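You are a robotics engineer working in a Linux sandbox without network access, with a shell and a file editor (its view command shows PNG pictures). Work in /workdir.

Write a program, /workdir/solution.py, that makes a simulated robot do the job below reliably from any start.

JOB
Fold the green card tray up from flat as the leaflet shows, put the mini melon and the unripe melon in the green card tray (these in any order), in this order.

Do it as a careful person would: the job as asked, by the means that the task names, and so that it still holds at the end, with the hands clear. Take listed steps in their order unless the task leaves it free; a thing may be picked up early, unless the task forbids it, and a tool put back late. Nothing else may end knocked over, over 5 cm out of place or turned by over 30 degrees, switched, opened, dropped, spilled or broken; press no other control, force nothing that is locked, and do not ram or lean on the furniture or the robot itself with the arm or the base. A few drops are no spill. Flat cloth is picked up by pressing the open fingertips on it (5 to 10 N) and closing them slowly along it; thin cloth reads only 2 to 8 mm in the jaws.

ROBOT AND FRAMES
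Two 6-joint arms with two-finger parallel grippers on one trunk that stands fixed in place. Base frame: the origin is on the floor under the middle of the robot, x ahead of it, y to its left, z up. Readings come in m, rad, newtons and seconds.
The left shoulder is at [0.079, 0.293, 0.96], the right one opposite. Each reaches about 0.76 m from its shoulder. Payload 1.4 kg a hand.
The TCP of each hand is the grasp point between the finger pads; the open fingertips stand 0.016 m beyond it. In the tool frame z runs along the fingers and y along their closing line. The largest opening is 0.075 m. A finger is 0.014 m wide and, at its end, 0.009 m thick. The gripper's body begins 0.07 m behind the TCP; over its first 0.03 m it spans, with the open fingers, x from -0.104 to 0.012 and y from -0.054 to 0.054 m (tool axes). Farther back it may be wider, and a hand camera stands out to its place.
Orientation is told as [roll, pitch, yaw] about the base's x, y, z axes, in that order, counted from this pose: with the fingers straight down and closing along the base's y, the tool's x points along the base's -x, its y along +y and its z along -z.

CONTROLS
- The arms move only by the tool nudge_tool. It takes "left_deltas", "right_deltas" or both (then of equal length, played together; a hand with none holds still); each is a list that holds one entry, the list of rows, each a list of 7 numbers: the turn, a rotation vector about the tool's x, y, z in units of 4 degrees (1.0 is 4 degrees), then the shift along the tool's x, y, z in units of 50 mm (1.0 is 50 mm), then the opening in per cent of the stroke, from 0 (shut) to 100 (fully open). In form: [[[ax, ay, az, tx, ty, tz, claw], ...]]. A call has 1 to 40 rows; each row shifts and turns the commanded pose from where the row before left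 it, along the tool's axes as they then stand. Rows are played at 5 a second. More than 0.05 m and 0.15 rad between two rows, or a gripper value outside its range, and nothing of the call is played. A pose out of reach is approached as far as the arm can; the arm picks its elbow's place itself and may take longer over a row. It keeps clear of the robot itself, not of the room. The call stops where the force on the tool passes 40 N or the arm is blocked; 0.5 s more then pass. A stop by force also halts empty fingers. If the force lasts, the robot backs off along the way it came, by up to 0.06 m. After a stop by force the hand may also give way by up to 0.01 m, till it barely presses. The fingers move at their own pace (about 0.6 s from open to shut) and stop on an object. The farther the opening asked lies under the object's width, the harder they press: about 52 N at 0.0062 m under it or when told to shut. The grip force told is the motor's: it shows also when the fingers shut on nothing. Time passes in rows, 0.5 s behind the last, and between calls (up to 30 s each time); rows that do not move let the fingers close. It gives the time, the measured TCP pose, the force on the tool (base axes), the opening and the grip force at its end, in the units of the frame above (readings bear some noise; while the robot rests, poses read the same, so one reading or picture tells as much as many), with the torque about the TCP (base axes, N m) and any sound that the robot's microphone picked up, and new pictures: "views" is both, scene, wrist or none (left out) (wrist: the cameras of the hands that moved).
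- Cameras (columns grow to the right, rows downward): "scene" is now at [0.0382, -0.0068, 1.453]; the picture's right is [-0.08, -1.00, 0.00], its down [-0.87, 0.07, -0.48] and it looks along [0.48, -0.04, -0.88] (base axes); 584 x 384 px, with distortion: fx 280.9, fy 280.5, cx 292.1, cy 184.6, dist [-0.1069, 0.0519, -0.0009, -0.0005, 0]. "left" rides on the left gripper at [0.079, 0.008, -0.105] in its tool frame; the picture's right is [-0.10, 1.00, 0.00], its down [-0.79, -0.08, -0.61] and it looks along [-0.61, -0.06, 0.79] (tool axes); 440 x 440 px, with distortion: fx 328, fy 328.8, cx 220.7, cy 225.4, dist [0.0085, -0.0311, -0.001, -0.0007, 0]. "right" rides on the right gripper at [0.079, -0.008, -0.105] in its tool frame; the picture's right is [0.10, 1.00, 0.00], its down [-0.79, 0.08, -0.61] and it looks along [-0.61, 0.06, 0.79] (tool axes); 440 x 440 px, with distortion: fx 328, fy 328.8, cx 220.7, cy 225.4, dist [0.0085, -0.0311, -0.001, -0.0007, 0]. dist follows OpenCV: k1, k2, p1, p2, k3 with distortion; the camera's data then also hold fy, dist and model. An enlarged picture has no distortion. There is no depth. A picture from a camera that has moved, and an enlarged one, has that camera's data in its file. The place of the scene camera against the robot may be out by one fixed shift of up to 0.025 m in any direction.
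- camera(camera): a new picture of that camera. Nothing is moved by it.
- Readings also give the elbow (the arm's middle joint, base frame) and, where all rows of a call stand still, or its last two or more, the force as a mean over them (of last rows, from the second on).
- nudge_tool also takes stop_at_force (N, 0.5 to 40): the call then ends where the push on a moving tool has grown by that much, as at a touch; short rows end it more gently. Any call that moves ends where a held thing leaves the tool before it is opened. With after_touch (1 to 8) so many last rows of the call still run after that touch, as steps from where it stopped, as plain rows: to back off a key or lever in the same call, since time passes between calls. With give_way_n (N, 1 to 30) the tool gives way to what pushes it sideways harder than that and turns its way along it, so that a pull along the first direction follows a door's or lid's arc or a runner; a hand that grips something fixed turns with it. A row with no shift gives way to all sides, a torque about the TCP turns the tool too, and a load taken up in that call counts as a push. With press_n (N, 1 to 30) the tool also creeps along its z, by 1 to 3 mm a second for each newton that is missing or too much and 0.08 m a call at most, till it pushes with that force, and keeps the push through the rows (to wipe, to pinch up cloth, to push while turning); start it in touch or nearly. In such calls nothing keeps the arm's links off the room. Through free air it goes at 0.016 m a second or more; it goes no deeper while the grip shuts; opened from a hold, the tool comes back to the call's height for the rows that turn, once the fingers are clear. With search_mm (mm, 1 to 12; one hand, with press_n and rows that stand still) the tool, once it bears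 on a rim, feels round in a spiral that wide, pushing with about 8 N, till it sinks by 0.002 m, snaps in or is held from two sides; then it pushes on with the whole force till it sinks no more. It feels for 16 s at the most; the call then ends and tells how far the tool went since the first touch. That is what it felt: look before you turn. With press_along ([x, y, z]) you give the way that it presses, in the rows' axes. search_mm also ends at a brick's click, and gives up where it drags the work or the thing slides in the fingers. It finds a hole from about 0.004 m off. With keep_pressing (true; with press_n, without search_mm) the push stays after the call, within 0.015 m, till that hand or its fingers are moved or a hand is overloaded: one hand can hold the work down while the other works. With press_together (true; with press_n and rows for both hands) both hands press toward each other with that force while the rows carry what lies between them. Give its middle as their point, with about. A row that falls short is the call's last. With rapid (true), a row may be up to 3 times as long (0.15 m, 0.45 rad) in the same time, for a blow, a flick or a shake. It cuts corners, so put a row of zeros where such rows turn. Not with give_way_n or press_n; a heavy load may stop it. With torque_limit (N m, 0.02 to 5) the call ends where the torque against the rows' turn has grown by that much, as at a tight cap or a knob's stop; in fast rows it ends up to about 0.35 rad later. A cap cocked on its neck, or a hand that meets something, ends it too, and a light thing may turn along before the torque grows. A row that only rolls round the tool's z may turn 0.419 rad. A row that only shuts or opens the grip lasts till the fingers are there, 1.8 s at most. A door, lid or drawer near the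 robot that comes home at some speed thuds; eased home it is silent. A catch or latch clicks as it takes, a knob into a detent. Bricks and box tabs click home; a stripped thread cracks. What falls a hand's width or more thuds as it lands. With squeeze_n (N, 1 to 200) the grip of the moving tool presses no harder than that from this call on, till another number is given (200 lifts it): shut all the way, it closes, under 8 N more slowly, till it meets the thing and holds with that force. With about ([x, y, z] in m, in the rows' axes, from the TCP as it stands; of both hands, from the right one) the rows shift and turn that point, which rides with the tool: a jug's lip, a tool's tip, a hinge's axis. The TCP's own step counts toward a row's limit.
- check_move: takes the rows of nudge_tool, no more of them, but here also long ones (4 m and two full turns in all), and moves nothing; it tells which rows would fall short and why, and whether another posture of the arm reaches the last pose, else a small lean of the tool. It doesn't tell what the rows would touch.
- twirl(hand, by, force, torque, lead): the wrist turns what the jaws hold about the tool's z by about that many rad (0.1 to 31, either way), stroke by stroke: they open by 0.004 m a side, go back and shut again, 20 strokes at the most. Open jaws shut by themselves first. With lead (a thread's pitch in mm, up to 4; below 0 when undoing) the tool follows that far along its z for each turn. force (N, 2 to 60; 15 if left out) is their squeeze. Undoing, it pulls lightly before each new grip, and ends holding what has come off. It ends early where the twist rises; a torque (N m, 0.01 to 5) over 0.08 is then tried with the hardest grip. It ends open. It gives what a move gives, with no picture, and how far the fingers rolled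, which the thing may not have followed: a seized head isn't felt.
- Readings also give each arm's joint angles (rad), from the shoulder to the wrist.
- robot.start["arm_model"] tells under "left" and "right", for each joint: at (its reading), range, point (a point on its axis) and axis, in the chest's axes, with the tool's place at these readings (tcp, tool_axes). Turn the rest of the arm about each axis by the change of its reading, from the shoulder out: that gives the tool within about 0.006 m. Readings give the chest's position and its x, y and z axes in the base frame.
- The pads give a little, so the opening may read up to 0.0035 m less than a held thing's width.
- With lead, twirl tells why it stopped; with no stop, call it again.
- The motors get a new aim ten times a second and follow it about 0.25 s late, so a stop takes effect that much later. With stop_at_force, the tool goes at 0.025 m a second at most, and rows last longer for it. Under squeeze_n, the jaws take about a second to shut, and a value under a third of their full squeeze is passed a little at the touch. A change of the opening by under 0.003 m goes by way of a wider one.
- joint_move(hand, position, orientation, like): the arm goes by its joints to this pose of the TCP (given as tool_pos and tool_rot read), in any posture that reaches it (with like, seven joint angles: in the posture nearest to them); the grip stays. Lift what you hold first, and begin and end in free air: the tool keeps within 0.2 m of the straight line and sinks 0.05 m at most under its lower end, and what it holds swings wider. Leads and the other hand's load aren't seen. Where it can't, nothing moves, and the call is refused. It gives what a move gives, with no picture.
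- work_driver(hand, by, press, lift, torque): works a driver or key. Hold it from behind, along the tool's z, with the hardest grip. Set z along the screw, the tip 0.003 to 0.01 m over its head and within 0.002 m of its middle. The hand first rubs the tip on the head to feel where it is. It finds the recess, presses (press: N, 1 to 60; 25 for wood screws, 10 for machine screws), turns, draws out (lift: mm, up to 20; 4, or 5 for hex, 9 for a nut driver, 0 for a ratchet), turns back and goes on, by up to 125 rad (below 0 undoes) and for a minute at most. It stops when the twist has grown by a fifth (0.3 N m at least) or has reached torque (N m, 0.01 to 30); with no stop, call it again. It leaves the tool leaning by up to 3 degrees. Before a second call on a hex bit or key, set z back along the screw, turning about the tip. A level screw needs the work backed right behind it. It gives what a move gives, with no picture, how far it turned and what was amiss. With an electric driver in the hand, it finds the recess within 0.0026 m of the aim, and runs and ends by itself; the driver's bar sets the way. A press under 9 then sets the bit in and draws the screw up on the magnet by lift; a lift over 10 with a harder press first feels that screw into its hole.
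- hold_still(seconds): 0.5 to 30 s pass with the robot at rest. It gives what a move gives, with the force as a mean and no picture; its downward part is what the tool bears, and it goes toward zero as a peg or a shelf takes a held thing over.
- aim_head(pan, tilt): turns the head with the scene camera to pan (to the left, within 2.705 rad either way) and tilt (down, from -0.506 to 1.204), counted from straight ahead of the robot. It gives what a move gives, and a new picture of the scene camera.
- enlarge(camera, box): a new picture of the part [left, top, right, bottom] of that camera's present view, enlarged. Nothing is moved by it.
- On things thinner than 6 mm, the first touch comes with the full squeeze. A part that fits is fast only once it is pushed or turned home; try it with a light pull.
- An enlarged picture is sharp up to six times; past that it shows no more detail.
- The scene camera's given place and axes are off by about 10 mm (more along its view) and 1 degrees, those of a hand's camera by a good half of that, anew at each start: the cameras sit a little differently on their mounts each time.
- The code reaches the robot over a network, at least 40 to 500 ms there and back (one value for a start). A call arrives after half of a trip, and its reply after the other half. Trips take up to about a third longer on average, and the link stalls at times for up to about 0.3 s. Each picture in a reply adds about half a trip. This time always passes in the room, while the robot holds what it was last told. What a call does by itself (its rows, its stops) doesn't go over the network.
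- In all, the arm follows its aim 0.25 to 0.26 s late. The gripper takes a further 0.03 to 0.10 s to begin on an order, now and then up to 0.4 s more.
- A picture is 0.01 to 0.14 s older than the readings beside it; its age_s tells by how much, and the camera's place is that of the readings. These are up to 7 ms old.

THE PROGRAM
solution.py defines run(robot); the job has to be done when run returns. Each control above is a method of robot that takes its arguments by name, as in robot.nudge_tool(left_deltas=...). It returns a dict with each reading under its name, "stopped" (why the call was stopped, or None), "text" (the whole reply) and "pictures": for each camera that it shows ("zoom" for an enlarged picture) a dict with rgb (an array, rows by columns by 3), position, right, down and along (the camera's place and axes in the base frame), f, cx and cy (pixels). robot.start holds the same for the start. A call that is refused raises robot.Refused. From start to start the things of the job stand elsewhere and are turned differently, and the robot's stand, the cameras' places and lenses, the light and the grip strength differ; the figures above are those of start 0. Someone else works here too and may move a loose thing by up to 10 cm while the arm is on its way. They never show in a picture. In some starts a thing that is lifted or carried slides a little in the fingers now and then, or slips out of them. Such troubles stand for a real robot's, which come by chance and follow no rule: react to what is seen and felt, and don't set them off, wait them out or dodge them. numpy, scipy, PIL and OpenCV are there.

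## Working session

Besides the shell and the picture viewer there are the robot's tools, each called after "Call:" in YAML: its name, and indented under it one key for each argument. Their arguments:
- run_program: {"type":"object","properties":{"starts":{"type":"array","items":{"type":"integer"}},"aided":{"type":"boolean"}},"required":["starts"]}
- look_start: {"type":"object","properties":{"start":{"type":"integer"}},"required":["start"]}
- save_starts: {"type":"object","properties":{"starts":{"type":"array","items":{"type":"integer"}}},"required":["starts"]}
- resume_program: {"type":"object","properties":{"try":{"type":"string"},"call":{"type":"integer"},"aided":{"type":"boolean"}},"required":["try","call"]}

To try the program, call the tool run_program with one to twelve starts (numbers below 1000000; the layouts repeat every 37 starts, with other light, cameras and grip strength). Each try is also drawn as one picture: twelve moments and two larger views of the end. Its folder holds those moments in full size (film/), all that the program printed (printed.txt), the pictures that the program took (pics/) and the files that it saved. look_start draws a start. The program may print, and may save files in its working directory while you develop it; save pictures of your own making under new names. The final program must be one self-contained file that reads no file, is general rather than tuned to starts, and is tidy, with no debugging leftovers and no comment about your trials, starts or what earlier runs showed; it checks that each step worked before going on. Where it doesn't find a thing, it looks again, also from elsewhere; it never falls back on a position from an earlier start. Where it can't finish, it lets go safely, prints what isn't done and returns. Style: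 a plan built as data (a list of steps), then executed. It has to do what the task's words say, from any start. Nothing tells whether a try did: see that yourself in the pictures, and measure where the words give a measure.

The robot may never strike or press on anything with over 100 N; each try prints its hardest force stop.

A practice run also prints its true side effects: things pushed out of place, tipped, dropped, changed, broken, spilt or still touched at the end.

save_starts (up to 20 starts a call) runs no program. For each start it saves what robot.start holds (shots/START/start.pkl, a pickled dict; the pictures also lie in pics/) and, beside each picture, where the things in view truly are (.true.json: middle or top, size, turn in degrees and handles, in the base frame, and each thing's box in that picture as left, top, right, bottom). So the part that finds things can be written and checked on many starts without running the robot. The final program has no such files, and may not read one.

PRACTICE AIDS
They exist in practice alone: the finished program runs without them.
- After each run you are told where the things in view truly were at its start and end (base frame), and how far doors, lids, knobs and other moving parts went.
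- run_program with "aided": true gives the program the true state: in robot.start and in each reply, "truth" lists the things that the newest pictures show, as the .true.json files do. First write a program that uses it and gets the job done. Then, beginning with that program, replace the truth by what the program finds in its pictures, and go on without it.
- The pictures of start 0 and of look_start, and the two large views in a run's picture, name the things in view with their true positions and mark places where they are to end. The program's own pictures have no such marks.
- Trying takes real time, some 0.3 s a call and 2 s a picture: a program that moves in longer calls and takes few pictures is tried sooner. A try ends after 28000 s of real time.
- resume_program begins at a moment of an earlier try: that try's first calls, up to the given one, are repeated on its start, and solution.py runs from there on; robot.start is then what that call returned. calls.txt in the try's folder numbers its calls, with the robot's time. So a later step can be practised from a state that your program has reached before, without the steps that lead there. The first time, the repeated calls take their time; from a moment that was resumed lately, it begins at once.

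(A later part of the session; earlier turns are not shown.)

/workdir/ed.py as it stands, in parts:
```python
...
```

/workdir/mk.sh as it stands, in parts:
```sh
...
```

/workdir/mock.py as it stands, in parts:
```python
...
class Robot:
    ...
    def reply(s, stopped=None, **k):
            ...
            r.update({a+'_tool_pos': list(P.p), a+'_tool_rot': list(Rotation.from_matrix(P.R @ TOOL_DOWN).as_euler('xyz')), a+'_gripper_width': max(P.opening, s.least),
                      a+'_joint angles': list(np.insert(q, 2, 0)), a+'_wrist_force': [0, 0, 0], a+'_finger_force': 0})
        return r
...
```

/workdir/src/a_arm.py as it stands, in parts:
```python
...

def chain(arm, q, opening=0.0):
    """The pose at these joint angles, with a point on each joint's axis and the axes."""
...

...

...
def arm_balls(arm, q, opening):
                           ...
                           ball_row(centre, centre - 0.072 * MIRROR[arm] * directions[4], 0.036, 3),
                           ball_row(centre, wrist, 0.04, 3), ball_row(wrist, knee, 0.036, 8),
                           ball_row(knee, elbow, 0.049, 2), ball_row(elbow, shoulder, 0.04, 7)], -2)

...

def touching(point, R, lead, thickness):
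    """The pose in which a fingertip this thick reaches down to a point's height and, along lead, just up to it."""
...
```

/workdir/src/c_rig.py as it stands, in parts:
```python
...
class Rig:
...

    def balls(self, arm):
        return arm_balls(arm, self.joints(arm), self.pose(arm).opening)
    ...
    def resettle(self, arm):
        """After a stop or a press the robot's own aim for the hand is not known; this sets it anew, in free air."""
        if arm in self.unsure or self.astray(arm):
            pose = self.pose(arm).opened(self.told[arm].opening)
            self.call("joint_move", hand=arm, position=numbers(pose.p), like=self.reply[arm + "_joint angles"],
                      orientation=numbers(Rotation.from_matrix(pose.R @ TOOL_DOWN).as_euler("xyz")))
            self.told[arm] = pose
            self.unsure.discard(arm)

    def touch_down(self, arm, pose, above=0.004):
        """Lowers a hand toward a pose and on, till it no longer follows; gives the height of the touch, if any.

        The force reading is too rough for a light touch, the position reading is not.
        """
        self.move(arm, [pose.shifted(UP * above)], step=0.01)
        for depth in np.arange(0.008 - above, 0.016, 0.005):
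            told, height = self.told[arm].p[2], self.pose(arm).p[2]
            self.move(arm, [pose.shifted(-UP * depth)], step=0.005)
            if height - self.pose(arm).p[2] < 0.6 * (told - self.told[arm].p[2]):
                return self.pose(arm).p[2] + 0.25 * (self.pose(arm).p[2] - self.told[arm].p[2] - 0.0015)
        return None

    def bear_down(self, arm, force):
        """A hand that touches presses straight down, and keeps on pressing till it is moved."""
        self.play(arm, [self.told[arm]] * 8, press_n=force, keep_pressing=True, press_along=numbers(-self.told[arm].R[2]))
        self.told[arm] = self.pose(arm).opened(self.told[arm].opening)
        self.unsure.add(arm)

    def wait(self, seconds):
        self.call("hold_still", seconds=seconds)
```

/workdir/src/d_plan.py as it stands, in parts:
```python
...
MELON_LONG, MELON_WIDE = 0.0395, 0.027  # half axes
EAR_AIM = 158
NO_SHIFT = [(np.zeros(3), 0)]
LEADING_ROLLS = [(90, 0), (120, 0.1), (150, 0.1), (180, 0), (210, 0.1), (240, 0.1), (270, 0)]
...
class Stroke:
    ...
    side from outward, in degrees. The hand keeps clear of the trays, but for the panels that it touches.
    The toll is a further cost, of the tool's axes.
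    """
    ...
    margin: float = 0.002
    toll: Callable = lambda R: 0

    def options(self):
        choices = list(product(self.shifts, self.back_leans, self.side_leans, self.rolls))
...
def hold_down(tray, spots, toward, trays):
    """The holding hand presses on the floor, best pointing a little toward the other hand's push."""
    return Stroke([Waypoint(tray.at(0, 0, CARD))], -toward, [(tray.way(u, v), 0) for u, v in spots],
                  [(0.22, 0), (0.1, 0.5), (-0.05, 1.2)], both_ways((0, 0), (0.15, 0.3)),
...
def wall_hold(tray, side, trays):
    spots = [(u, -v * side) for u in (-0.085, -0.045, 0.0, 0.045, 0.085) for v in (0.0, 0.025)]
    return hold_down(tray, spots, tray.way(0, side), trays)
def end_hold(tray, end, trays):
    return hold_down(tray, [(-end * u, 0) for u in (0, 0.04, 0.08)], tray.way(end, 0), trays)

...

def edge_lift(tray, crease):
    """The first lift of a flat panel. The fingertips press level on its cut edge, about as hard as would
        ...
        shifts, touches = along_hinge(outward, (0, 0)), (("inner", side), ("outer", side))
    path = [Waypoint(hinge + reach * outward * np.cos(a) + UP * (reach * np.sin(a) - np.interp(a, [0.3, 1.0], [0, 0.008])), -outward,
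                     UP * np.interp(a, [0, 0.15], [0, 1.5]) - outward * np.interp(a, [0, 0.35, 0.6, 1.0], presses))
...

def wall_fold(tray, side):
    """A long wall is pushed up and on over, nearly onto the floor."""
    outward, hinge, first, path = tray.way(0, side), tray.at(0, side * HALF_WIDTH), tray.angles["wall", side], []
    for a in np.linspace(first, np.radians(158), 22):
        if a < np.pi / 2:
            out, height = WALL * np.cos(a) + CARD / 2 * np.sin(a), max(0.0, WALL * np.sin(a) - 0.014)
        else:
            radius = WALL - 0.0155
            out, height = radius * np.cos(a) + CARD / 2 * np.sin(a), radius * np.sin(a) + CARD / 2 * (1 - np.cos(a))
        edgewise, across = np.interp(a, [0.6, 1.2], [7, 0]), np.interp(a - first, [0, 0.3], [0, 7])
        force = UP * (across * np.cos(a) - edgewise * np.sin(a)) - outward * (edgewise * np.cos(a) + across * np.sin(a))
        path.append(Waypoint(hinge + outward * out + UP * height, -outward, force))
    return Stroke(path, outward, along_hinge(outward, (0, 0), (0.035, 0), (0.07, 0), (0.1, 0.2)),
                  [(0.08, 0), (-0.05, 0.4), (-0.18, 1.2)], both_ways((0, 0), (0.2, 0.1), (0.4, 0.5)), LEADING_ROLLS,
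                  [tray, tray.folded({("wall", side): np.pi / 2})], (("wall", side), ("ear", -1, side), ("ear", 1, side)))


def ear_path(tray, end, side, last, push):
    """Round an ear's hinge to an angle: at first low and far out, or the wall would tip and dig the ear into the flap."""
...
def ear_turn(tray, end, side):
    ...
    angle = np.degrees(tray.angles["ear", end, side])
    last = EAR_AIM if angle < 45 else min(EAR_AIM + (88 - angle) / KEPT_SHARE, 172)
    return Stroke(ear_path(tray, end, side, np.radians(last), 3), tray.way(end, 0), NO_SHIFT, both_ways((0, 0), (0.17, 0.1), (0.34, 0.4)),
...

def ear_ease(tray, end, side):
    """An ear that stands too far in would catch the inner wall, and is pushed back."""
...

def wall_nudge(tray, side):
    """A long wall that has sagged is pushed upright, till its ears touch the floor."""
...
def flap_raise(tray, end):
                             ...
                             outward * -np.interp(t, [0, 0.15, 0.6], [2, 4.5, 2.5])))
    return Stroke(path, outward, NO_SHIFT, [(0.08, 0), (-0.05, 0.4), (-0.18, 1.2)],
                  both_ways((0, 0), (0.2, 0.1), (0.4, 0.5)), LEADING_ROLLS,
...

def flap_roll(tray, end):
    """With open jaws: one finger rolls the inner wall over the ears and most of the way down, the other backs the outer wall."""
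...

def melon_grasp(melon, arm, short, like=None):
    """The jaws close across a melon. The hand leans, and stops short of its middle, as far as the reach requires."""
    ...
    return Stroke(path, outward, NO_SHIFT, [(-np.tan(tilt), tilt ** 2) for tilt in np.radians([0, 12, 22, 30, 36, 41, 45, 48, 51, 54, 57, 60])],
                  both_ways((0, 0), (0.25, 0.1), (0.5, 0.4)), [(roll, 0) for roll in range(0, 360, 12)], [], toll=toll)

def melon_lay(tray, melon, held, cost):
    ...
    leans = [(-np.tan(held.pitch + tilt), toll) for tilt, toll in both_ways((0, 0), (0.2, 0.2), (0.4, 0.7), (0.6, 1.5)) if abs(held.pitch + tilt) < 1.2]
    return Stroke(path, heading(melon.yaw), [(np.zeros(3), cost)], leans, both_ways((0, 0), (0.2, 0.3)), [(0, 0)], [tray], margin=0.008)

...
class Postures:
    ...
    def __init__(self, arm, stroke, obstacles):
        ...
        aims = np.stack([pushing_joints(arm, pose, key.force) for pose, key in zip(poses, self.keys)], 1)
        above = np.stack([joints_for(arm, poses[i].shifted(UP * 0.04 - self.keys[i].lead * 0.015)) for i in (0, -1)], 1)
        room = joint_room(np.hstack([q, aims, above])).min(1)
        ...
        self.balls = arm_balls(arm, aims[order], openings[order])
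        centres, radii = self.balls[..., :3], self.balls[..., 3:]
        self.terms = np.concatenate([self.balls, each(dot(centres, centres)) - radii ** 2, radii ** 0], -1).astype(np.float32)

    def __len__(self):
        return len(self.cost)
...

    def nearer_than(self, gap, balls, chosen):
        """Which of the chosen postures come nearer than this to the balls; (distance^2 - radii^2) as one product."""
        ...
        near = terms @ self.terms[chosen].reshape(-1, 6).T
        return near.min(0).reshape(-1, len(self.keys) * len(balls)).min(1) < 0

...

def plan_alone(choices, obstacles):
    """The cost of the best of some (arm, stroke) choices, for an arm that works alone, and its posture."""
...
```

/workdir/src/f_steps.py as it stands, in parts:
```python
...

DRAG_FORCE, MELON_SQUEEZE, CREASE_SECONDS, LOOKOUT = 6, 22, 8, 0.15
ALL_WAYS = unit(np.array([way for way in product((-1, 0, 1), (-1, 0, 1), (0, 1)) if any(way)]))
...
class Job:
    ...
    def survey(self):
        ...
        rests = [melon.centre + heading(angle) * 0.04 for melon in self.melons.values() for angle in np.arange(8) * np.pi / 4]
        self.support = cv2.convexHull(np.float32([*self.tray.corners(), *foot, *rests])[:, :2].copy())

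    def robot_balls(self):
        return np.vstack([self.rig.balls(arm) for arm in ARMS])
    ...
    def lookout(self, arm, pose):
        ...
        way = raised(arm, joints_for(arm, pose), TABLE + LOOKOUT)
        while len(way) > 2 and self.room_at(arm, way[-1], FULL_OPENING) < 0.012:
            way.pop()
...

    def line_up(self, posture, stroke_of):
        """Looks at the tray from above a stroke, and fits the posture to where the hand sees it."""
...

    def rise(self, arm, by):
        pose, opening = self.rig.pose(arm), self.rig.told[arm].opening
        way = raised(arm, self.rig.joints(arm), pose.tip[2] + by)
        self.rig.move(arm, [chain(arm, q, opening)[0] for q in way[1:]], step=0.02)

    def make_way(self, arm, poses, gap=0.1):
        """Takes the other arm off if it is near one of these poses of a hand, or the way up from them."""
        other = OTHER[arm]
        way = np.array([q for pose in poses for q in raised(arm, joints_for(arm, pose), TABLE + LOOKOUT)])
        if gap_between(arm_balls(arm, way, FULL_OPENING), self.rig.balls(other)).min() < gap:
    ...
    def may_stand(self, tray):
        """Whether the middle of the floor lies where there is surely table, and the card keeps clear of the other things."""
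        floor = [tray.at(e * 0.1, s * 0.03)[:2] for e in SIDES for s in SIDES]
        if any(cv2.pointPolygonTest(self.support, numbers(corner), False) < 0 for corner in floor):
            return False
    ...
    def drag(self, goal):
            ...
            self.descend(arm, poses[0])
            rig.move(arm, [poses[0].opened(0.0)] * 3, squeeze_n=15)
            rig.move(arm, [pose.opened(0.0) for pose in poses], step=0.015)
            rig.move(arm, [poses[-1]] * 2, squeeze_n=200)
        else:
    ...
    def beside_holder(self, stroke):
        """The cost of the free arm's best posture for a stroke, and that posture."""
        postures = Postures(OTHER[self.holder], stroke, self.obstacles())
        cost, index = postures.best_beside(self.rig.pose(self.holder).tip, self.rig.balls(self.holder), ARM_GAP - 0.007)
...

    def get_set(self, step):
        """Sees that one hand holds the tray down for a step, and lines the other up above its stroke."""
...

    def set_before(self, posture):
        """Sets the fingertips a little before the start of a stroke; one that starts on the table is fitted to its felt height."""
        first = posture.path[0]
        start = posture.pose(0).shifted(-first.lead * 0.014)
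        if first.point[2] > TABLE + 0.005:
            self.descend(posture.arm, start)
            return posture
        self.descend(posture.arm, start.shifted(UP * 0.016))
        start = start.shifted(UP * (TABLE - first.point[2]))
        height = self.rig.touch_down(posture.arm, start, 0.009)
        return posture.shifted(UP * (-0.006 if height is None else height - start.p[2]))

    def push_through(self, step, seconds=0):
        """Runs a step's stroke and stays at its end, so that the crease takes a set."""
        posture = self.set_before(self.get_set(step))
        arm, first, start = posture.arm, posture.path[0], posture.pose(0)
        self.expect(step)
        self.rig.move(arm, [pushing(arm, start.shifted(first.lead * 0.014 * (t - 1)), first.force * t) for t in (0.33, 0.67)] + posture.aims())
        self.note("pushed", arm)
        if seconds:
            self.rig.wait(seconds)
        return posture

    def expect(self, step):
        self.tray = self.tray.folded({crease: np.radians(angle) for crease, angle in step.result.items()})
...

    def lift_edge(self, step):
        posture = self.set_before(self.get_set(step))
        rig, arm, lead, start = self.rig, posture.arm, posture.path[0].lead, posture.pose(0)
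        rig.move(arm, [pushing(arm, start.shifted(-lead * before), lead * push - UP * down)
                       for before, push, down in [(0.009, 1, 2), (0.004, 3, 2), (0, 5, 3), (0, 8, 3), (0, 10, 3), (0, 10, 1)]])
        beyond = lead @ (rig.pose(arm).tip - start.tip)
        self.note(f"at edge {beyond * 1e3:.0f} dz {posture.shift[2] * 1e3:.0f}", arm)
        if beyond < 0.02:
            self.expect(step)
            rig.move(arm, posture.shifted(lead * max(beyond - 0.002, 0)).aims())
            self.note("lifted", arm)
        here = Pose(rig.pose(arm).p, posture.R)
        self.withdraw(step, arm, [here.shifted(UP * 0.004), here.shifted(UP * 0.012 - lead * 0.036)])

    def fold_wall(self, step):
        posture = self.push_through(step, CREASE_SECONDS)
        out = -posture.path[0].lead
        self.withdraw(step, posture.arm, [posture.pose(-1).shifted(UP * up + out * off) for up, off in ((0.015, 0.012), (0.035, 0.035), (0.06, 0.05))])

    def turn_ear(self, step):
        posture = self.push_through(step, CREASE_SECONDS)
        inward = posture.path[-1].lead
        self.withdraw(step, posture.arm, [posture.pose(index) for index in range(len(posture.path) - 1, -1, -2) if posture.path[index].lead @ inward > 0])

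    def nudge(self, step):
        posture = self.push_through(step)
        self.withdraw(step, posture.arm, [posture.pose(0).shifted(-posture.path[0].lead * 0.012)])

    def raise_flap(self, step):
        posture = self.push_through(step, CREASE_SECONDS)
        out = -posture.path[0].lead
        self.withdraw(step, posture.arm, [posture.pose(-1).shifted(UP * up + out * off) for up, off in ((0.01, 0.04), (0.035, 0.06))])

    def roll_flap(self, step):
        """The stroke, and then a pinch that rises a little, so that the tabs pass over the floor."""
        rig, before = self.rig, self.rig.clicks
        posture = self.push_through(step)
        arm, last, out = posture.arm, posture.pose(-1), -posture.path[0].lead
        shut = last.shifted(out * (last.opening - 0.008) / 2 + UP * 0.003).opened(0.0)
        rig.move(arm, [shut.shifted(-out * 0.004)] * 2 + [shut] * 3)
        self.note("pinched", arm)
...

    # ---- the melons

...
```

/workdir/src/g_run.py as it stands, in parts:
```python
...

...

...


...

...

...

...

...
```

```bash
cd /workdir; mkdir -p old/c7 && cp src/*.py old/c7/; python3 - <<'E'
from ed import F
with F('src/a_arm.py') as f:
    f.swap("ball_row(wrist, knee, 0.036, 8)","ball_row(wrist, knee, 0.04, 8)")
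    f.swap("ball_row(knee, elbow, 0.049, 2)","ball_row(knee, elbow, 0.051, 2)")
    f.swap('''def chain(arm, q''','''def spare_reach(q):
    """About how much farther the arm could stretch."""
    return 0.0645 * ((q[..., 2] - ELBOW_BEND) ** 2 - (JOINT_LOW[2] - ELBOW_BEND) ** 2)


def chain(arm, q''')
    f.swap('''def touching(point''','''def overhang(R, lead):
    """The angle by which the leading side of the shut fingers hangs over; a card's edge sticks under it."""
    edges = R @ np.array([(x, y, -1) for x in (0, -1) for y in (-0.27, 0.27)]).T
    return np.arctan2(lead @ edges, UP @ edges).max(-1)


def touching(point''')
with F('src/c_rig.py') as f:
    f.swap('''    def balls(self, arm):''','''    def load(self, arm):
        """The upward force on a hand."""
        return self.reply[arm + "_wrist_force"][2]

    def balls(self, arm):''')
    f.between('''        if arm in self.unsure or self.astray(arm):''','''    def wait(''','''        if arm in self.unsure or self.astray(arm):
            self.told[arm] = pose = self.pose(arm).opened(self.told[arm].opening)
            with suppress(StepFailed):
                self.call("joint_move", hand=arm, position=numbers(pose.p), like=self.reply[arm + "_joint angles"],
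                          orientation=numbers(Rotation.from_matrix(pose.R @ TOOL_DOWN).as_euler("xyz")))
                self.unsure.discard(arm)

    def touch_down(self, arm, pose, above):
        """Lowers a hand toward a pose and on, till it bears on something; gives the height of the touch, if any."""
        self.move(arm, [pose.shifted(UP * above)], step=0.01)
        free = min(self.load(arm), 2.5)
        for depth in np.arange(0.008 - above, 0.016, 0.005):
            self.move(arm, [pose.shifted(-UP * depth)], step=0.005)
            if self.load(arm) > free + 4:
                return self.pose(arm).p[2] + 0.25 * (self.pose(arm).p[2] - self.told[arm].p[2] - 0.0015)
        return None

    def bear_down(self, arm, force):
        """A hand that touches presses straight down, by stages so as not to overshoot, and keeps on till it is moved."""
        for stage in (*np.arange(max(self.load(arm), 0) + 9, force - 3, 8), force):
            self.play(arm, [self.told[arm]] * 5, press_n=float(stage), keep_pressing=True, press_along=numbers(-self.told[arm].R[2]))
            self.told[arm] = self.pose(arm).opened(self.told[arm].opening)
        self.unsure.add(arm)

''')
with F('src/d_plan.py') as f:
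    f.swap('''    The toll is a further cost, of the tool's axes.''','''    The toll is a further cost, of the tool's axes; the slack is the reach that the arm should have to spare.''')
    f.swap('''    toll: Callable = lambda R: 0
''','''    toll: Callable = lambda R: 0
    slack: float = 0.015
''')
    f.swap("[(tray.way(u, v), 0) for u, v in spots]","[(tray.way(u, v), cost) for u, v, cost in spots]")
    f.swap("spots = [(u, -v * side) for u in (-0.085, -0.045, 0.0, 0.045, 0.085) for v in (0.0, 0.025)]","spots = [(u, -v * side, 8 * v) for u in (-0.085, -0.045, 0.0, 0.045, 0.085) for v in (0.0, 0.025)]")
    f.swap("[(-end * u, 0) for u in (0, 0.04, 0.08)]","[(-end * u, 0, 60 * u * u) for u in (0, 0.04, 0.08)]")
    f.between('def edge_lift(tray','''    path = [Waypoint(hinge + reach''','''def edge_lift(tray, crease, inland):
    """The first lift of a flat panel. The fingertips press level on its cut edge, about as hard as would buckle it,
    so that little friction is needed to carry the edge up. They need either table under them or none near."""
    kind, side = crease
    if kind == "wall":
        outward, hinge, reach, presses, top = tray.way(0, side), tray.at(0, side * HALF_WIDTH), WALL, [12, 12.5, 12, 9], 50
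        shifts, touches, care = along_hinge(outward, (0, 0), (0.025, 0), (0.05, 0), (0.08, 0)), (crease,), 1
    else:
        outward, hinge, reach, presses, top = tray.way(side, 0), tray.at(side * HALF_LENGTH, 0), OUTER + STRIP + INNER, [9, 5, 4, 4], 40
        shifts, touches, care = along_hinge(outward, (0, 0)), (("inner", side), ("outer", side)), 0.2
    shifts = [(shift, care * np.interp(inland(hinge + reach * outward + shift), [-0.04, -0.02, 0.01, 0.02, 0.035], [1.3, 3, 3, 0.8, 0]))
              for shift, _ in shifts]
''')
    f.between('def wall_fold(tray','def ear_path(','''def wall_fold(tray, side):
    """A long wall is pushed up and on over, nearly onto the floor; the last waypoints are to spare."""
    outward, hinge, first, path = tray.way(0, side), tray.at(0, side * HALF_WIDTH), tray.angles["wall", side], []
    for a in (*np.linspace(first, np.radians(148), 20), *np.radians(148 + 4 * np.arange(1, SPARE_WAYPOINTS + 1))):
        if a < np.pi / 2:
            out, height = WALL * np.cos(a) + CARD / 2 * np.sin(a), max(0.002, WALL * np.sin(a) - np.interp(a, [1.1, 1.5], [0.018, DEPTH]))
        else:
            out, height = (WALL - DEPTH) * np.cos(a) + CARD / 2 * np.sin(a), (WALL - DEPTH) * np.sin(a) + CARD / 2 * (1 - np.cos(a))
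        edgewise, across = np.interp(a, [0.6, 1.2], [7, 0]), np.interp(a - first, [0, 0.3], [0, 7])
        force = UP * (across * np.cos(a) - edgewise * np.sin(a)) - outward * (edgewise * np.cos(a) + across * np.sin(a))
        path.append(Waypoint(hinge + outward * out + UP * height, -outward, force))
    return Stroke(path, outward, along_hinge(outward, (0, 0), (0.035, 0), (0.07, 0), (0.1, 0.2)),
                  [(0.24, 0), (0.1, 0), (-0.05, 0.2), (-0.18, 0.6)], both_ways((0, 0), (0.2, 0.1), (0.4, 0.5)), LEADING_ROLLS,
                  [tray, tray.folded({("wall", side): np.pi / 2})], (("wall", side), ("ear", -1, side), ("ear", 1, side)),
                  toll=lambda R: 16 * np.maximum(overhang(R, -outward) - 0.03, 0) ** 2)


''')
    f.swap("EAR_AIM = 158\n","EAR_AIM, SPARE_WAYPOINTS = 158, 4\n")
    f.swap("min(EAR_AIM + (88 - angle) / KEPT_SHARE, 172)","min(EAR_AIM + (85 - angle) / KEPT_SHARE, 168)")
    f.between('def ear_ease(','def wall_nudge(','')
    f.between('''    return Stroke(path, outward, NO_SHIFT, [(0.08, 0), (-0.05, 0.4), (-0.18, 1.2)],''','def flap_roll','''    return Stroke(path, outward, NO_SHIFT, [(0.2, 0), (0.08, 0), (-0.05, 0.2), (-0.18, 0.7)],
                  both_ways((0, 0), (0.2, 0.1), (0.4, 0.5)), LEADING_ROLLS,
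                  [tray, tray.folded({("outer", end): last[0], ("inner", end): last[1]})],
                  (("outer", end), ("strip", end), ("inner", end)), toll=lambda R: 6 * np.maximum(overhang(R, -outward) - 0.03, 0) ** 2)


''')
    f.between('def flap_roll(','def melon_grasp(','''def roll_path(tray, end):
    """With open jaws: one finger rolls the inner wall over the ears and most of the way down, the other backs the outer wall."""
    outward, hinge, path = tray.way(end, 0), tray.at(end * HALF_LENGTH, 0), []
    first = tray.angles["outer", end], tray.angles["inner", end]
    standing = np.radians(92), max(first[1], np.radians(35))
    for outer, inner in np.vstack([np.linspace(first, standing, 8, endpoint=False), np.linspace(standing, np.radians([90, ROLLED]), 21)]):
        start, rising, _, _ = tray.folded({("outer", end): outer, ("inner", end): inner}).panels()["inner", end]
        slope = outer + inner
        face = outward * np.sin(slope) - UP * np.cos(slope)
        point = start + rising * INNER + face * CARD / 2 - (UP if slope < np.pi / 2 else rising) * 0.016
        if slope > np.pi:
            point = point - outward * FINGER_THICKNESS - rising * np.interp(np.degrees(slope), [200, 242], [FINGER_THICKNESS, -0.003])
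        span = (hinge - point) @ outward + CARD / 2 + np.interp(slope, np.radians([120, 192, 215]), [0.1, 0.04, 0])
        path.append(Pinch(point, -outward, -face * np.interp(slope, [sum(first), 2.0, 3.3, 3.8], [0, 3, 5, 0]), span))
    return path


def straddle_path(tray, end):
    """For a flap that has been rolled before: the jaws come down astride it, the outer finger stands it up,
    and the inner one draws the free edge down by friction."""
    outward, hinge = tray.way(end, 0), tray.at(end * HALF_LENGTH, 0)
    first_outer, first_inner = tray.angles["outer", end], tray.angles["inner", end]

    def extent(outer, inner):
        """How far outward the top of the outer wall and the free edge are, and how high that edge."""
        start, rising, _, _ = tray.folded({("outer", end): outer, ("inner", end): inner}).panels()["inner", end]
        edge = start + rising * INNER - hinge
        return OUTER * np.cos(outer) + CARD / 2, edge @ outward - CARD / 2, edge[2]

    def jaws(outside, inside, height):
        return Grip(hinge + outward * (outside + inside) / 2 + UP * (height + FINGERTIP[2]), opening=outside - inside)

    top, edge, _ = extent(first_outer, first_inner)
    opening, edge_height = min(top - edge + 0.028, FULL_OPENING), extent(np.pi / 2, first_inner)[2]
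    heights = [np.clip(edge_height - 0.013, 0.024, OUTER * np.sin(outer) - 0.009) for outer in (first_outer, np.pi / 2)]
    path = [jaws((top + edge + opening) / 2, (top + edge - opening) / 2, heights[0])]
    for outer, height in np.linspace((first_outer, heights[0]), (np.radians(92), heights[1]), 6)[1:]:
        path.append(jaws(top := extent(outer, first_inner)[0], top - opening, height))
    for inner in np.arange(first_inner, np.radians(ROLLED - 8), 0.09):
        top, edge, height = extent(np.pi / 2, inner)
        path += [jaws(top, edge + 0.005, max(height - edge_height + heights[1], 0.012))] * (1 + 2 * (inner == first_inner))
    return path + [jaws(CARD / 2, -0.028, 0.024)] * 2


def flap_roll(tray, end):
    afresh = tray.degrees("inner", end) < ROLLED_BEFORE
    return Stroke((roll_path if afresh else straddle_path)(tray, end), tray.way(end, 0), NO_SHIFT,
                  both_ways((0, 0), (0.1 if afresh else 0.06, 0.6)), both_ways((0, 0), (0.17, 0.1), (0.34, 0.5)),
                  [(90, 0), (270, 0)], [tray.folded({("outer", end): np.pi / 2, ("inner", end): np.pi})],
                  (("outer", end), ("strip", end), ("inner", end), ("ear", end, -1), ("ear", end, 1)))


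''')
    f.swap("EAR_AIM, SPARE_WAYPOINTS = 158, 4\n","EAR_AIM, ROLLED, ROLLED_BEFORE = 158, 152, 88  # degrees\nSPARE_WAYPOINTS = 4\n")
    f.swap("[(roll, 0) for roll in range(0, 360, 12)], [], toll=toll)","[(roll, 0) for roll in range(0, 360, 12)], [], toll=toll, slack=0.0005)")
    f.swap("[(0, 0)], [tray], margin=0.008)","[(0, 0)], [tray], margin=0.008, slack=0.008)")
    f.between('''        above = np.stack([joints_for(arm, poses[i]''','''        centres, radii = self.balls''','''        above = np.stack([joints_for(arm, poses[i].shifted(UP * up - self.keys[i].lead * 0.015)) for i, up in ((-1, 0.04), (0, 0.04), (0, 0.085))], 1)
        above[:, 2] = np.where(np.isnan(above[:, 2]).any(1)[:, None], above[:, 1], above[:, 2])
        room = joint_room(np.hstack([q, aims, above[:, :2]])).min(1)
        openings = np.stack([pose.opening for pose in poses + poses[:1] * 2], 1)
        R, shift, cost, q, aims, openings, room = (values[room > 0.03] for values in (R, shift, cost, q, np.hstack([aims, above[:, 1:]]), openings, room))
        balls = arm_balls(arm, q, openings[:, :-2])
        clear = room_in_scene(balls, obstacles).min(1)
        card = np.ones(len(cost))
        for tray in stroke.trays:
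            card = np.minimum(card, tray.room_for(balls[..., :HAND_END, :], ("floor", *stroke.touches)).min((1, 2)))
        cost += 4 * np.maximum(0.25 - room, 0) + 50 * np.maximum(0.03 - clear, 0) + 100 * np.maximum(stroke.margin - card, 0)
        cost += np.interp(spare_reach(q).min(1) / stroke.slack, [0.15, 0.6, 1.3], [3, 0.8, 0])
        order = [i for i in np.argsort(cost) if clear[i] > 0.008 and card[i] > stroke.margin - 0.006]
        self.R, self.shift, self.cost = R[order], shift[order], cost[order]
        self.balls = arm_balls(arm, aims[order], openings[order])
''')
    f.swap("near.min(0).reshape(-1, len(self.keys) * len(balls)).min(1) < 0","near.min(0).reshape(-1, np.prod(self.terms.shape[1:3])).min(1) < 0")
E
grep -n "def ear_path" -A12 src/d_plan.py | head -30
```

```text
187:def ear_path(tray, end, side, last, push):
188-    """Round an ear's hinge to an angle: at first low and far out, or the wall would tip and dig the ear into the flap."""
189-    crease, path = ("ear", end, side), []
190-    first = tray.angles[crease]
191-    for a in np.linspace(first, last, int(abs(last - first) / 0.14) + 3):
192-        radius, height = (np.interp(np.degrees(a), [20, 90], values) for values in ([0.05, 0.04], [0.032, 0.047]))
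193-        hinge, away, rising, _ = tray.folded({crease: a}).panels()[crease]
194-        lead = unit(np.cross(UP, away)) * -end * side * np.sign(last - first)
195-        path.append(Waypoint(hinge + away * radius + rising * height - lead * CARD / 2, lead, lead * np.interp(abs(a - first), [0, 0.4], [0, push])))
196-    return path
197-
198-
199-def ear_turn(tray, end, side):
```

```bash
cd /workdir; python3 - <<'E'
from ed import F
with F('src/d_plan.py') as f:
    f.between('def ear_path(','def wall_nudge(','''def ear_turn(tray, end, side):
    """An ear is taken nearly onto its long wall; one that was there before and sprang back too far is taken farther.
    The push begins low and far out, or the wall would tip and dig the ear into the flap."""
    crease, path = ("ear", end, side), []
    first = tray.degrees(*crease)
    last = EAR_AIM if first < 45 else min(EAR_AIM + (85 - first) / KEPT_SHARE, 168)
    for angle in np.linspace(first, last, int(abs(last - first) / 8) + 3):
        radius, height = (np.interp(angle, [20, 90], values) for values in ([0.05, 0.04], [0.032, 0.047]))
        hinge, away, rising, _ = tray.folded({crease: np.radians(angle)}).panels()[crease]
        lead = unit(np.cross(UP, away)) * -end * side
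        path.append(Waypoint(hinge + away * radius + rising * height - lead * CARD / 2, lead, lead * np.interp(angle - first, [0, 23], [0, 3])))
    return Stroke(path, tray.way(end, 0), NO_SHIFT, both_ways((0, 0), (0.17, 0.1), (0.34, 0.4)),
                  [(0, 0), (end * side * 0.17, 0.3), (end * side * 0.34, 1.0)],
                  [(180 - end * side * twist, abs(twist - 10) / 40) for twist in (-30, -15, 0, 15, 30, 45)], [tray], (crease, ("wall", side)))


''')
with F('src/f_steps.py') as f:
    f.swap("DRAG_FORCE, MELON_SQUEEZE, CREASE_SECONDS, LOOKOUT = 6, 22, 8, 0.15","DRAG_FORCE, FOLD_FORCE, LIGHT_SQUEEZE, MELON_SQUEEZE, FULL_SQUEEZE = 6, 16, 14, 22, 200\nCREASE_SECONDS, LOOKOUT = 8, 0.15")
    f.swap('''    def robot_balls(self):''','''    def inland(self, point):
        """How far a point lies within the part of the table that is known to be there: all between the things on it."""
        return cv2.pointPolygonTest(self.support, numbers(point[:2]), True)

    def robot_balls(self):''')
    f.swap("np.float32([*self.tray.corners(), *foot, *rests])","np.float32([*self.tray.corners(), *behind, *foot, *rests])")
    f.swap('''        self.support = cv2''','''        behind = [self.tray.at(end * 0.1, HALF_WIDTH + WALL + 0.04) for end in SIDES]
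        self.support = cv2''')
    f.between('''        while len(way) > 2 and self.room_at(arm, way[-1], FULL_OPENING) < 0.012:''','''    def line_up(''','''        clear = [*self.room_at(arm, np.array(way), FULL_OPENING)[2:] > 0.012, False]
        return chain(arm, way[min(1 + clear.index(False), len(way) - 1)], FULL_OPENING)[0]

''')
    f.between('''    def rise(self''','''    def make_way(''','''    def rise(self, arm, by):
        """Straight up, as far as the other arm leaves room."""
        pose, opening = self.rig.pose(arm), self.rig.told[arm].opening
        way = np.array(raised(arm, self.rig.joints(arm), pose.tip[2] + by))
        gaps = gap_between(arm_balls(arm, way, opening), self.rig.balls(OTHER[arm]))
        count = [*gaps[1:] > min(gaps[0], ARM_GAP - 0.01), False].index(False)
        self.rig.move(arm, [chain(arm, q, opening)[0] for q in way[1:count + 1]], step=0.02)

''')
    f.swap('''        floor = [tray.at(e * 0.1, s * 0.03)[:2] for e in SIDES for s in SIDES]
        if any(cv2.pointPolygonTest(self.support, numbers(corner), False) < 0 for corner in floor):''','''        if any(self.inland(tray.at(end * 0.1, side * 0.03)) < 0 for end, side in product(SIDES, SIDES)):''')
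    f.swap("squeeze_n=15)","squeeze_n=LIGHT_SQUEEZE)")
    f.swap("rig.move(arm, [poses[-1]] * 2, squeeze_n=200)","rig.move(arm, [poses[-1]] * 2, squeeze_n=FULL_SQUEEZE)")
    f.swap("(0.004, 0.008, 0.014)], squeeze_n=200)","(0.004, 0.008, 0.014)], squeeze_n=FULL_SQUEEZE)")
    f.between('''    def set_before(''','''    def expect(''','''    def set_before(self, posture):
        """Sets the fingertips a little before the start of a stroke. One that starts near the table is fitted
        to its felt height; gives that posture, and whether the table was felt."""
        first = posture.path[0]
        start = posture.pose(0).shifted(-first.lead * 0.014)
        if first.point[2] > TABLE + 0.005:
            self.descend(posture.arm, start)
            return posture, False
        self.descend(posture.arm, start.shifted(UP * 0.016))
        start = start.shifted(UP * (TABLE - first.point[2]))
        height = self.rig.touch_down(posture.arm, start, 0.009)
        return posture.shifted(UP * (height - start.p[2] if height else 0)), bool(height)

    def push_through(self, step, spare=0, **options):
        """Runs a step's stroke, but for so many waypoints at its end."""
        posture, _ = self.set_before(self.get_set(step))
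        arm, first, start = posture.arm, posture.path[0], posture.pose(0)
        run_up = [pushing(arm, start.shifted(first.lead * 0.014 * (t - 1)), first.force * t) for t in (0.33, 0.67)]
        self.expect(step)
        self.rig.move(arm, run_up + posture.aims()[:len(posture.path) - spare], **options)
        self.note("pushed", arm)
        return posture

''')
    f.between('''    def lift_edge(''','''    # ---- the melons''','''    def lift_edge(self, step):
        """Where no table is felt the fingertips go lower; if its edge then was in their way, the tray is slid from it."""
        posture, on_table = self.set_before(self.get_set(step))
        posture = posture if on_table else posture.shifted(-UP * 0.006)
        rig, arm, lead, start = self.rig, posture.arm, posture.path[0].lead, posture.pose(0)
        rig.move(arm, [pushing(arm, start.shifted(-lead * before), lead * push - UP * down)
                       for before, push, down in [(0.009, 1, 2), (0.004, 3, 2), (0, 5, 3), (0, 8, 3), (0, 10, 3), (0, 10, 1)]])
        beyond = lead @ (rig.pose(arm).tip - start.tip)
        self.note(f"at edge {beyond * 1e3:.0f} dz {posture.shift[2] * 1e3:.0f} {on_table}", arm)
        if beyond < 0.02:
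            self.expect(step)
            rig.move(arm, posture.shifted(lead * max(beyond - 0.002, 0)).aims())
            self.note("lifted", arm)
        here = Pose(rig.pose(arm).p, posture.R)
        self.withdraw(step, arm, [here.shifted(UP * 0.004), here.shifted(UP * 0.012 - lead * 0.036)])
        if not on_table and not step.done(self):
            places = (replace(self.tray, x=self.tray.x + by * lead[0], y=self.tray.y + by * lead[1]) for by in (0.035, -0.03))
            if goal := next(filter(self.may_stand, places), None):
                self.drag(goal)

    def fold_wall(self, step):
        """The wall is taken on until its ears bear on the flaps, and held there so that the crease takes a set."""
        posture = self.push_through(step, SPARE_WAYPOINTS)
        rig, arm, out, last = self.rig, posture.arm, -posture.path[0].lead, -SPARE_WAYPOINTS - 1
        while last < -1 and rig.load(arm) < FOLD_FORCE:
            last += 1
            rig.move(arm, [posture.aims()[last]])
        self.note(f"pushed {last}", arm)
        rig.wait(CREASE_SECONDS)
        self.withdraw(step, arm, [posture.pose(last).shifted(UP * up + out * off) for up, off in ((0.015, 0.012), (0.035, 0.035), (0.06, 0.05))])

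    def turn_ear(self, step):
        posture = self.push_through(step)
        self.rig.wait(CREASE_SECONDS)
        inward = posture.path[-1].lead
        self.withdraw(step, posture.arm, [posture.pose(index) for index in range(len(posture.path) - 1, -1, -2) if posture.path[index].lead @ inward > 0])

    def nudge(self, step):
        posture = self.push_through(step)
        self.withdraw(step, posture.arm, [posture.pose(0).shifted(-posture.path[0].lead * 0.012)])

    def raise_flap(self, step):
        posture = self.push_through(step)
        self.rig.wait(CREASE_SECONDS)
        out = -posture.path[0].lead
        self.withdraw(step, posture.arm, [posture.pose(-1).shifted(UP * up + out * off) for up, off in ((0.01, 0.04), (0.035, 0.06))])

    def roll_flap(self, step):
        """After the stroke the holding hand lets go. A hard pinch lifts the tabs over the floor and brings them
        above their slots; a light one, slid down, draws them in."""
        rig, clicks = self.rig, self.rig.clicks - self.clicks[step.end]
        afresh = self.tray.degrees("inner", step.end) < ROLLED_BEFORE
        posture = self.push_through(step, squeeze_n=FULL_SQUEEZE if afresh else LIGHT_SQUEEZE)
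        arm, last, out = posture.arm, posture.pose(-1), self.tray.way(step.end, 0)
        rig.move(self.holder, [rig.told[self.holder].shifted(UP * 0.02)], step=0.007)
        self.holder = None
        shut = last.shifted(out * (last.opening - 0.008) / 2 + UP * 0.003).opened(0.0)
        for depth in (0.012, 0.015, 0.018):
            rig.move(arm, [shut.shifted(-out * 0.004)] * 2 + [shut] * 3, squeeze_n=FULL_SQUEEZE)
            self.note("pinched", arm)
            rig.move(arm, [shut] * 2 + [shut.shifted(-UP * depth)] * 3, step=0.003, squeeze_n=LIGHT_SQUEEZE)
            self.note("pressed", arm)
            self.clicks[step.end] = rig.clicks - clicks
            if self.clicks[step.end] >= 2:
                break
            rig.move(arm, [shut.shifted(-UP * 0.003)] + [shut.shifted(-out * 0.002).opened(0.016)] * 2 + [shut.shifted(-out * 0.002).opened(0.016)], step=0.005)
        clear = shut.shifted(-out * 0.003).opened(0.035)
        rig.move(arm, [rig.told[arm].shifted(UP * 0.004).opened(0.016), clear, clear], squeeze_n=FULL_SQUEEZE)
        self.withdraw(step, arm, [clear.shifted(UP * 0.06)])

''')
with F('src/g_run.py') as f:
    f.swap("def wall_steps(side):","def wall_steps(side, inland):")
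    f.swap("lambda tray: edge_lift(tray, wall), hold, {wall: 18}, hold_force=26, tries=6)","lambda tray: edge_lift(tray, wall, inland), hold, {wall: 18}, hold_force=24, tries=6)")
    f.swap("-12}, hold_force=26))","-12}, hold_force=24))")
    f.swap("def end_steps(end):","def end_steps(end, inland):")
    f.between('''                Step(f"ease back''','''                Step(f"straighten''','')
    f.swap("turn_in, square, ease, straighten = zip(*map(ear_steps, SIDES))",'''turn_in, square, straighten = zip(*map(ear_steps, SIDES))
    roll = Step(f"roll the inner wall of {name} over", Job.roll_flap, rolled, lambda tray: flap_roll(tray, end), hold,
                {outer: 90, inner: 180}, hold_force=15, end=end)''')
    f.swap("*square, *ease, *straighten","*square, *straighten")
    f.swap("edge_lift(tray, outer), hold, {outer: 6, inner: 6}, hold_force=24","edge_lift(tray, outer, inland), hold, {outer: 6, inner: 6}, hold_force=22")
    f.between('''        Step(f"roll the inner wall of {name} over", Job.roll_flap, rolled, lambda tray: flap_roll(tray, end), hold, {outer: 90''','def melon_steps','''        roll, replace(roll, name=f"seat the tabs of {name}", done=lambda job: job.clicks[end] >= 2, tries=2, needed=False)]


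''')
    f.between('def make_plan(','def do_stage','''def make_plan(job):
    """The stages in the leaflet's order. Within a stage, the first step that is not done is the next."""
    (left_ears, close_left), (right_ears, close_right) = (end_steps(end, job.inland) for end in SIDES)
    nearest_first = sorted(MELONS, key=lambda name: length(job.melons[name].centre - ARM_BASE["right"]) if name in job.melons else np.inf)
    return [("raise the long walls", [*wall_steps(1, job.inland), *wall_steps(-1, job.inland)]),
            ("turn the ears in", left_ears + right_ears),
            ("close the right end", close_right),
            ("close the left end", close_left),
            ("put the melons in the tray", [step for name in nearest_first for step in melon_steps(name)])]


''')
    f.between('''    nearest_first = sorted(MELONS, key=lambda name: length(job.melons[name].centre - ARM_BASE["right"]) if name in job.melons else np.inf)
    plan''','''    try:
        while plan''','''    plan = make_plan(job)
''')
with F('mock.py') as f:
    f.swap("a+'_wrist_force': [0, 0, 0]","a+'_wrist_force': [0, 0, 3000 * max(0, TABLE - s.P[a].tip[2]) + 9 * (s.least > 0 and P.p[2] < TABLE + .036)]")
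E
./mk.sh dev.py && timeout 570 python3 mock.py 16 1 6 29 2>&1 | cut -c1-700
```

```text
  File "solution.py", line 1335
    clear = [*self.room_at(arm, np.array(way), FULL_OPENING)[2:] > 0.012, False]
                                                                 ^
SyntaxError: invalid syntax
```

```bash
cd /workdir; python3 - <<'E'
from ed import F
with F('src/f_steps.py') as f:
    f.swap("clear = [*self.room_at(arm, np.array(way), FULL_OPENING)[2:] > 0.012, False]","clear = [*(self.room_at(arm, np.array(way), FULL_OPENING)[2:] > 0.012), False]")
    f.swap("count = [*gaps[1:] > min(gaps[0], ARM_GAP - 0.01), False].index(False)","count = [*(gaps[1:] > min(gaps[0], ARM_GAP - 0.01)), False].index(False)")
    f.between('''        for depth in (0.012, 0.015, 0.018):''','''    # ---- the melons''','''        rig.move(arm, [shut.shifted(-out * 0.004)] * 2 + [shut] * 3, squeeze_n=FULL_SQUEEZE)
        self.note("pinched", arm)
        for squeeze, depth in ((LIGHT_SQUEEZE, 0.011), (LIGHT_SQUEEZE, 0.015), (LIGHT_SQUEEZE + 8, 0.019)):
            stopped = rig.play(arm, [rig.told[arm]] * 2 + [shut.shifted(-UP * depth)] * 3, step=0.003, squeeze_n=squeeze)
            self.note("pressed", arm)
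            self.clicks[step.end] = rig.clicks - clicks
            if stopped or self.clicks[step.end] >= 2:
                break
        clear = Pose(rig.pose(arm).p, shut.R, 0.035) if self.clicks[step.end] else Pose(rig.pose(arm).p + out * 0.008, shut.R, FULL_OPENING)
        rig.move(arm, [clear] * 4, squeeze_n=FULL_SQUEEZE)
        self.withdraw(step, arm, [clear.shifted(UP * 0.07)])

''')
E
./mk.sh dev.py && timeout 570 python3 mock.py 16 1 6 29 2>&1 | cut -c1-700
```

```text
16 (0.316,0.059,-63)  600s cpu 522 costs 2 2 5 4 1 2 2 2 1 0 1 0 1 1 to (0.406,0.059,-103) 
```

```bash
cd /workdir; cat > t6.py <<'E'
import os; os.environ['OMP_NUM_THREADS']=os.environ['OPENBLAS_NUM_THREADS']='1'
from vlib import *
inl=lambda p:1.
lift,fold=wall_steps(-1,inl); liftf,foldf=wall_steps(1,inl)
def cost(step,tray):
    s=step.stroke(tray); return plan_hold(step.hold(tray,s.trays),s,[])[0]
def st(x,y,yaw,**k): return Tray(x,y,np.radians(yaw))
t0=time.time()
for yaw in (-50,-70,-90):
  for x in (.34,.40,.46):
    o=f'yaw {yaw} x {x}: '
    for y in (0,.06,.12,.18):
        T=st(x,y,yaw); up={('wall',1):np.radians(86),('ear',-1,1):-.2,('ear',1,1):-.2}
        o+=f" | {cost(liftf,T):.1f} {cost(foldf,T.folded({('wall',1):.3})):.1f} N {cost(lift,T):.1f} {cost(lift,T.folded(up)):.1f} {cost(fold,T.folded({**up,('wall',-1):.33})):.1f}"
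    print(o,f'{time.time()-t0:.0f}s')
E
python3 t6.py
```

```text
yaw -50 x 0.34:  | 2.4 1.7 N 1.1 4.7 4.7 | 1.8 1.7 N 1.1 4.7 4.9 | 1.5 1.7 N 1.1 4.7 4.9 | 1.5 1.7 N 1.1 4.7 5.1 22s
yaw -50 x 0.4:  | 1.8 1.7 N 1.0 4.7 4.6 | 1.3 1.4 N 1.1 4.7 4.5 | 1.3 1.4 N 1.0 4.7 5.1 | 3.1 1.7 N 1.1 4.7 5.1 48s
yaw -50 x 0.46:  | 2.8 1.7 N 1.1 4.9 4.3 | 2.4 1.7 N 1.0 4.7 5.1 | 3.1 1.8 N 1.0 4.7 5.1 | 14.2 3.3 N 2.0 5.9 6.7 64s
yaw -70 x 0.34:  | 1.4 1.7 N 2.2 6.8 7.3 | 1.5 1.5 N 2.5 9.1 7.3 | 1.9 1.7 N inf inf 8.1 | 2.6 1.7 N inf inf 11.1 79s
yaw -70 x 0.4:  | 4.3 1.7 N 1.7 5.5 4.3 | 2.6 1.7 N 1.7 5.8 4.8 | 2.3 2.0 N 1.6 6.9 5.6 | 2.0 2.0 N 2.3 6.3 6.2 97s
yaw -70 x 0.46:  | 4.4 2.3 N 2.2 5.1 4.0 | 5.6 2.3 N 2.4 5.7 4.3 | 2.5 2.5 N 2.9 6.5 4.2 | 2.4 3.7 N 3.3 6.8 3.5 109s
yaw -90 x 0.34:  | 2.8 2.4 N inf inf inf | 2.2 2.1 N inf inf inf | 2.1 2.4 N inf inf inf | 2.1 2.6 N inf inf inf 123s
yaw -90 x 0.4:  | 2.2 3.4 N 3.8 6.5 8.1 | 1.5 2.9 N 3.2 5.9 7.3 | 1.4 2.7 N 2.9 5.8 7.0 | 1.5 2.6 N 2.6 5.9 8.0 141s
yaw -90 x 0.46:  | 3.2 8.6 N 4.5 6.3 4.3 | 2.9 8.2 N 4.0 5.8 3.7 | 2.9 8.2 N 3.7 5.8 3.5 | 2.9 8.2 N 4.4 8.2 3.4 151s
```

```bash
cd /workdir; python3 - <<'E'
from ed import F
with F('src/a_arm.py') as f:
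    f.swap('''def overhang(''','''def any_nearer(gap, a, b):
    """For each set of balls in a and each in b, whether they come nearer than the gap; distance^2 - radii^2 is one product."""
    def terms(balls, more):
        centres, radii = balls[..., :3], balls[..., 3:] + more
        return centres, radii, each(dot(centres, centres)) - radii ** 2, radii ** 0

    centres, radii, rest, one = terms(a, gap)
    first, second = (np.concatenate(row, -1).reshape(-1, 6).astype(np.float32) for row in ([-2 * centres, -2 * radii, one, rest], terms(b, 0)))
    return (first @ second.T).reshape(*a.shape[:2], -1).min(1).reshape(len(a), *b.shape[:2]).min(2) < 0


def overhang(''')
with F('src/d_plan.py') as f:
    f.between('''        centres, radii = self.balls''','''    def __len__''','\n')
    f.between('''    def nearer_than(''','''def plan_alone''','''    def best_beside(self, spots, balls, costs, gap=ARM_GAP):
        """The best of these postures beside any of some arms that hold the tray at spots, as (cost, hold, posture).
        Twisting the tray about the spot costs, and so does crowding."""
        twist = np.max([np.abs(np.cross(key.point + self.shift - spots[:, None], key.force)[..., 2]) for key in self.keys], 0)
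        costs, bulky = each(costs) + self.cost + 3 * twist ** 2, np.s_[FINGERS_END + 1::4]
        costs[any_nearer(gap, balls[:, bulky], self.balls[:, ::3, bulky].reshape(len(self), -1, 4))] = np.inf
        best = np.inf, None, None
        for hold, posture in zip(*np.unravel_index(np.argsort(costs, None)[:800], costs.shape)):
            if costs[hold, posture] >= best[0]:
                break
            spare = gap_between(self.balls[posture], balls[hold]).min() - gap
            if spare > 0 and (cost := costs[hold, posture] + 30 * max(0.014 - spare, 0)) < best[0]:
                best = cost, hold, posture
        return best


def plan_hold(holding, stroke, obstacles):
    """The cost of the best way for one arm to hold the tray while the other does a stroke, and that hold."""
    best = np.inf, None
    for arm in ARMS:
        if (postures := Postures(arm, stroke, obstacles)) and postures.cost[0] < best[0] and (holds := Postures(OTHER[arm], holding, obstacles)):
            cost, index, _ = postures.best_beside(holds.path[0].point + holds.shift, holds.balls[:, 0], holds.cost)
            if cost < best[0]:
                best = cost, holds[index]
    return best


''')
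    f.swap("for v in (0.0, 0.025)]","for v in (0.0, 0.013, 0.026)]")
with F('src/f_steps.py') as f:
    f.between('''        postures = Postures(OTHER[self.holder]''','''    def get_set''','''        if not (postures := Postures(OTHER[self.holder], stroke, self.obstacles())):
            return np.inf, None
        cost, _, index = postures.best_beside(self.rig.pose(self.holder).tip[None], self.rig.balls(self.holder)[None], [0], ARM_GAP - 0.007)
        return cost, None if index is None else postures[index]

''')
E
cat > t6.py <<'E'
import os; os.environ['OMP_NUM_THREADS']=os.environ['OPENBLAS_NUM_THREADS']='1'
from vlib import *
inl=lambda p:1.
lift,fold=wall_steps(-1,inl); liftf,foldf=wall_steps(1,inl)
def cost(step,tray):
    s=step.stroke(tray); return plan_hold(step.hold(tray,s.trays),s,[])[0]
def st(x,y,yaw,**k): return Tray(x,y,np.radians(yaw))
t0=time.time()
print('liftF foldF(nearflat) foldF(nearup) N liftN(flat) liftN(up) foldN(low) foldN(up)')
for yaw in (-30,-50,-70,-90):
  for x in (.34,.40,.46):
    o=f'{yaw} {x}: '
    for y in (0.03,.11,.19):
        T=st(x,y,yaw); up={('wall',1):np.radians(86),('ear',-1,1):-.2,('ear',1,1):-.2}; un={('wall',-1):np.radians(86),('ear',-1,-1):-.2,('ear',1,-1):-.2}
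        o+=f" | {cost(liftf,T):.1f} {cost(foldf,T.folded({('wall',1):.3})):.1f} {cost(foldf,T.folded({**un,('wall',1):.3})):.1f} N {cost(lift,T):.1f} {cost(lift,T.folded(up)):.1f} {cost(fold,T.folded({('wall',1):.3,('wall',-1):.33})):.1f} {cost(fold,T.folded({**up,('wall',-1):.33})):.1f}"
    print(o,f'{time.time()-t0:.0f}s')
E
python3 t6.py
```

```text
liftF foldF(nearflat) foldF(nearup) N liftN(flat) liftN(up) foldN(low) foldN(up)
-30 0.34:  | 0.9 inf 1.7 N 0.6 4.1 inf 4.2 | 1.4 inf inf N 0.8 2.0 inf 4.7 | 1.7 1.4 1.8 N 0.8 1.7 1.6 inf 14s
-30 0.4:  | 1.1 inf inf N 0.6 2.4 inf 3.7 | 1.7 inf inf N 0.6 1.7 inf 3.7 | 1.7 inf 5.3 N 0.8 1.4 inf 5.5 27s
-30 0.46:  | 1.2 inf 1.7 N 0.8 2.0 inf 4.6 | 1.5 inf 2.2 N 0.8 1.7 inf inf | 4.8 inf inf N 4.5 5.7 2.5 inf 37s
-50 0.34:  | 1.9 inf 1.8 N 1.1 4.8 1.9 4.4 | 1.4 inf inf N 1.1 4.8 1.9 4.9 | 1.1 inf 1.8 N 1.0 4.8 1.9 4.9 52s
-50 0.4:  | 1.4 inf inf N 1.0 4.8 1.5 8.6 | 1.1 inf inf N 1.0 4.8 1.5 4.4 | 3.7 1.6 2.2 N 1.0 4.8 1.5 5.0 67s
-50 0.46:  | 2.4 1.7 1.8 N 1.0 4.8 1.6 6.1 | 2.7 1.6 2.1 N 1.0 4.8 1.6 inf | 14.6 3.8 inf N 3.5 7.3 2.2 7.1 75s
-70 0.34:  | 1.5 1.5 1.8 N 2.0 7.2 3.8 7.3 | 1.8 1.5 1.8 N inf inf 4.7 8.0 | 2.1 1.5 1.8 N inf inf 8.7 11.0 88s
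-70 0.4:  | 2.1 1.6 1.8 N 1.8 5.7 1.5 4.5 | 2.2 1.8 2.0 N 1.4 6.4 2.3 5.1 | 2.0 2.0 2.0 N 3.1 6.1 3.2 6.0 97s
-70 0.46:  | 5.3 2.3 2.6 N 2.1 5.4 1.6 4.0 | 2.3 2.3 2.6 N 2.3 6.4 1.8 4.9 | 2.9 3.8 4.4 N 2.7 5.6 1.7 3.3 103s
-90 0.34:  | 2.2 2.0 2.0 N inf inf inf inf | 2.0 2.1 2.1 N inf inf inf inf | 1.9 2.2 2.2 N inf inf inf inf 113s
-90 0.4:  | 1.7 3.2 3.2 N 3.3 6.1 4.3 8.0 | 1.4 2.7 2.7 N 3.0 5.7 4.4 7.0 | 1.5 2.5 2.5 N 2.6 5.6 4.4 5.4 122s
-90 0.46:  | 2.9 8.0 8.0 N 3.8 6.0 2.3 3.6 | 2.9 8.1 8.1 N 3.6 5.7 2.2 3.1 | 2.8 8.1 8.1 N 4.2 7.2 2.3 3.0 128s
```

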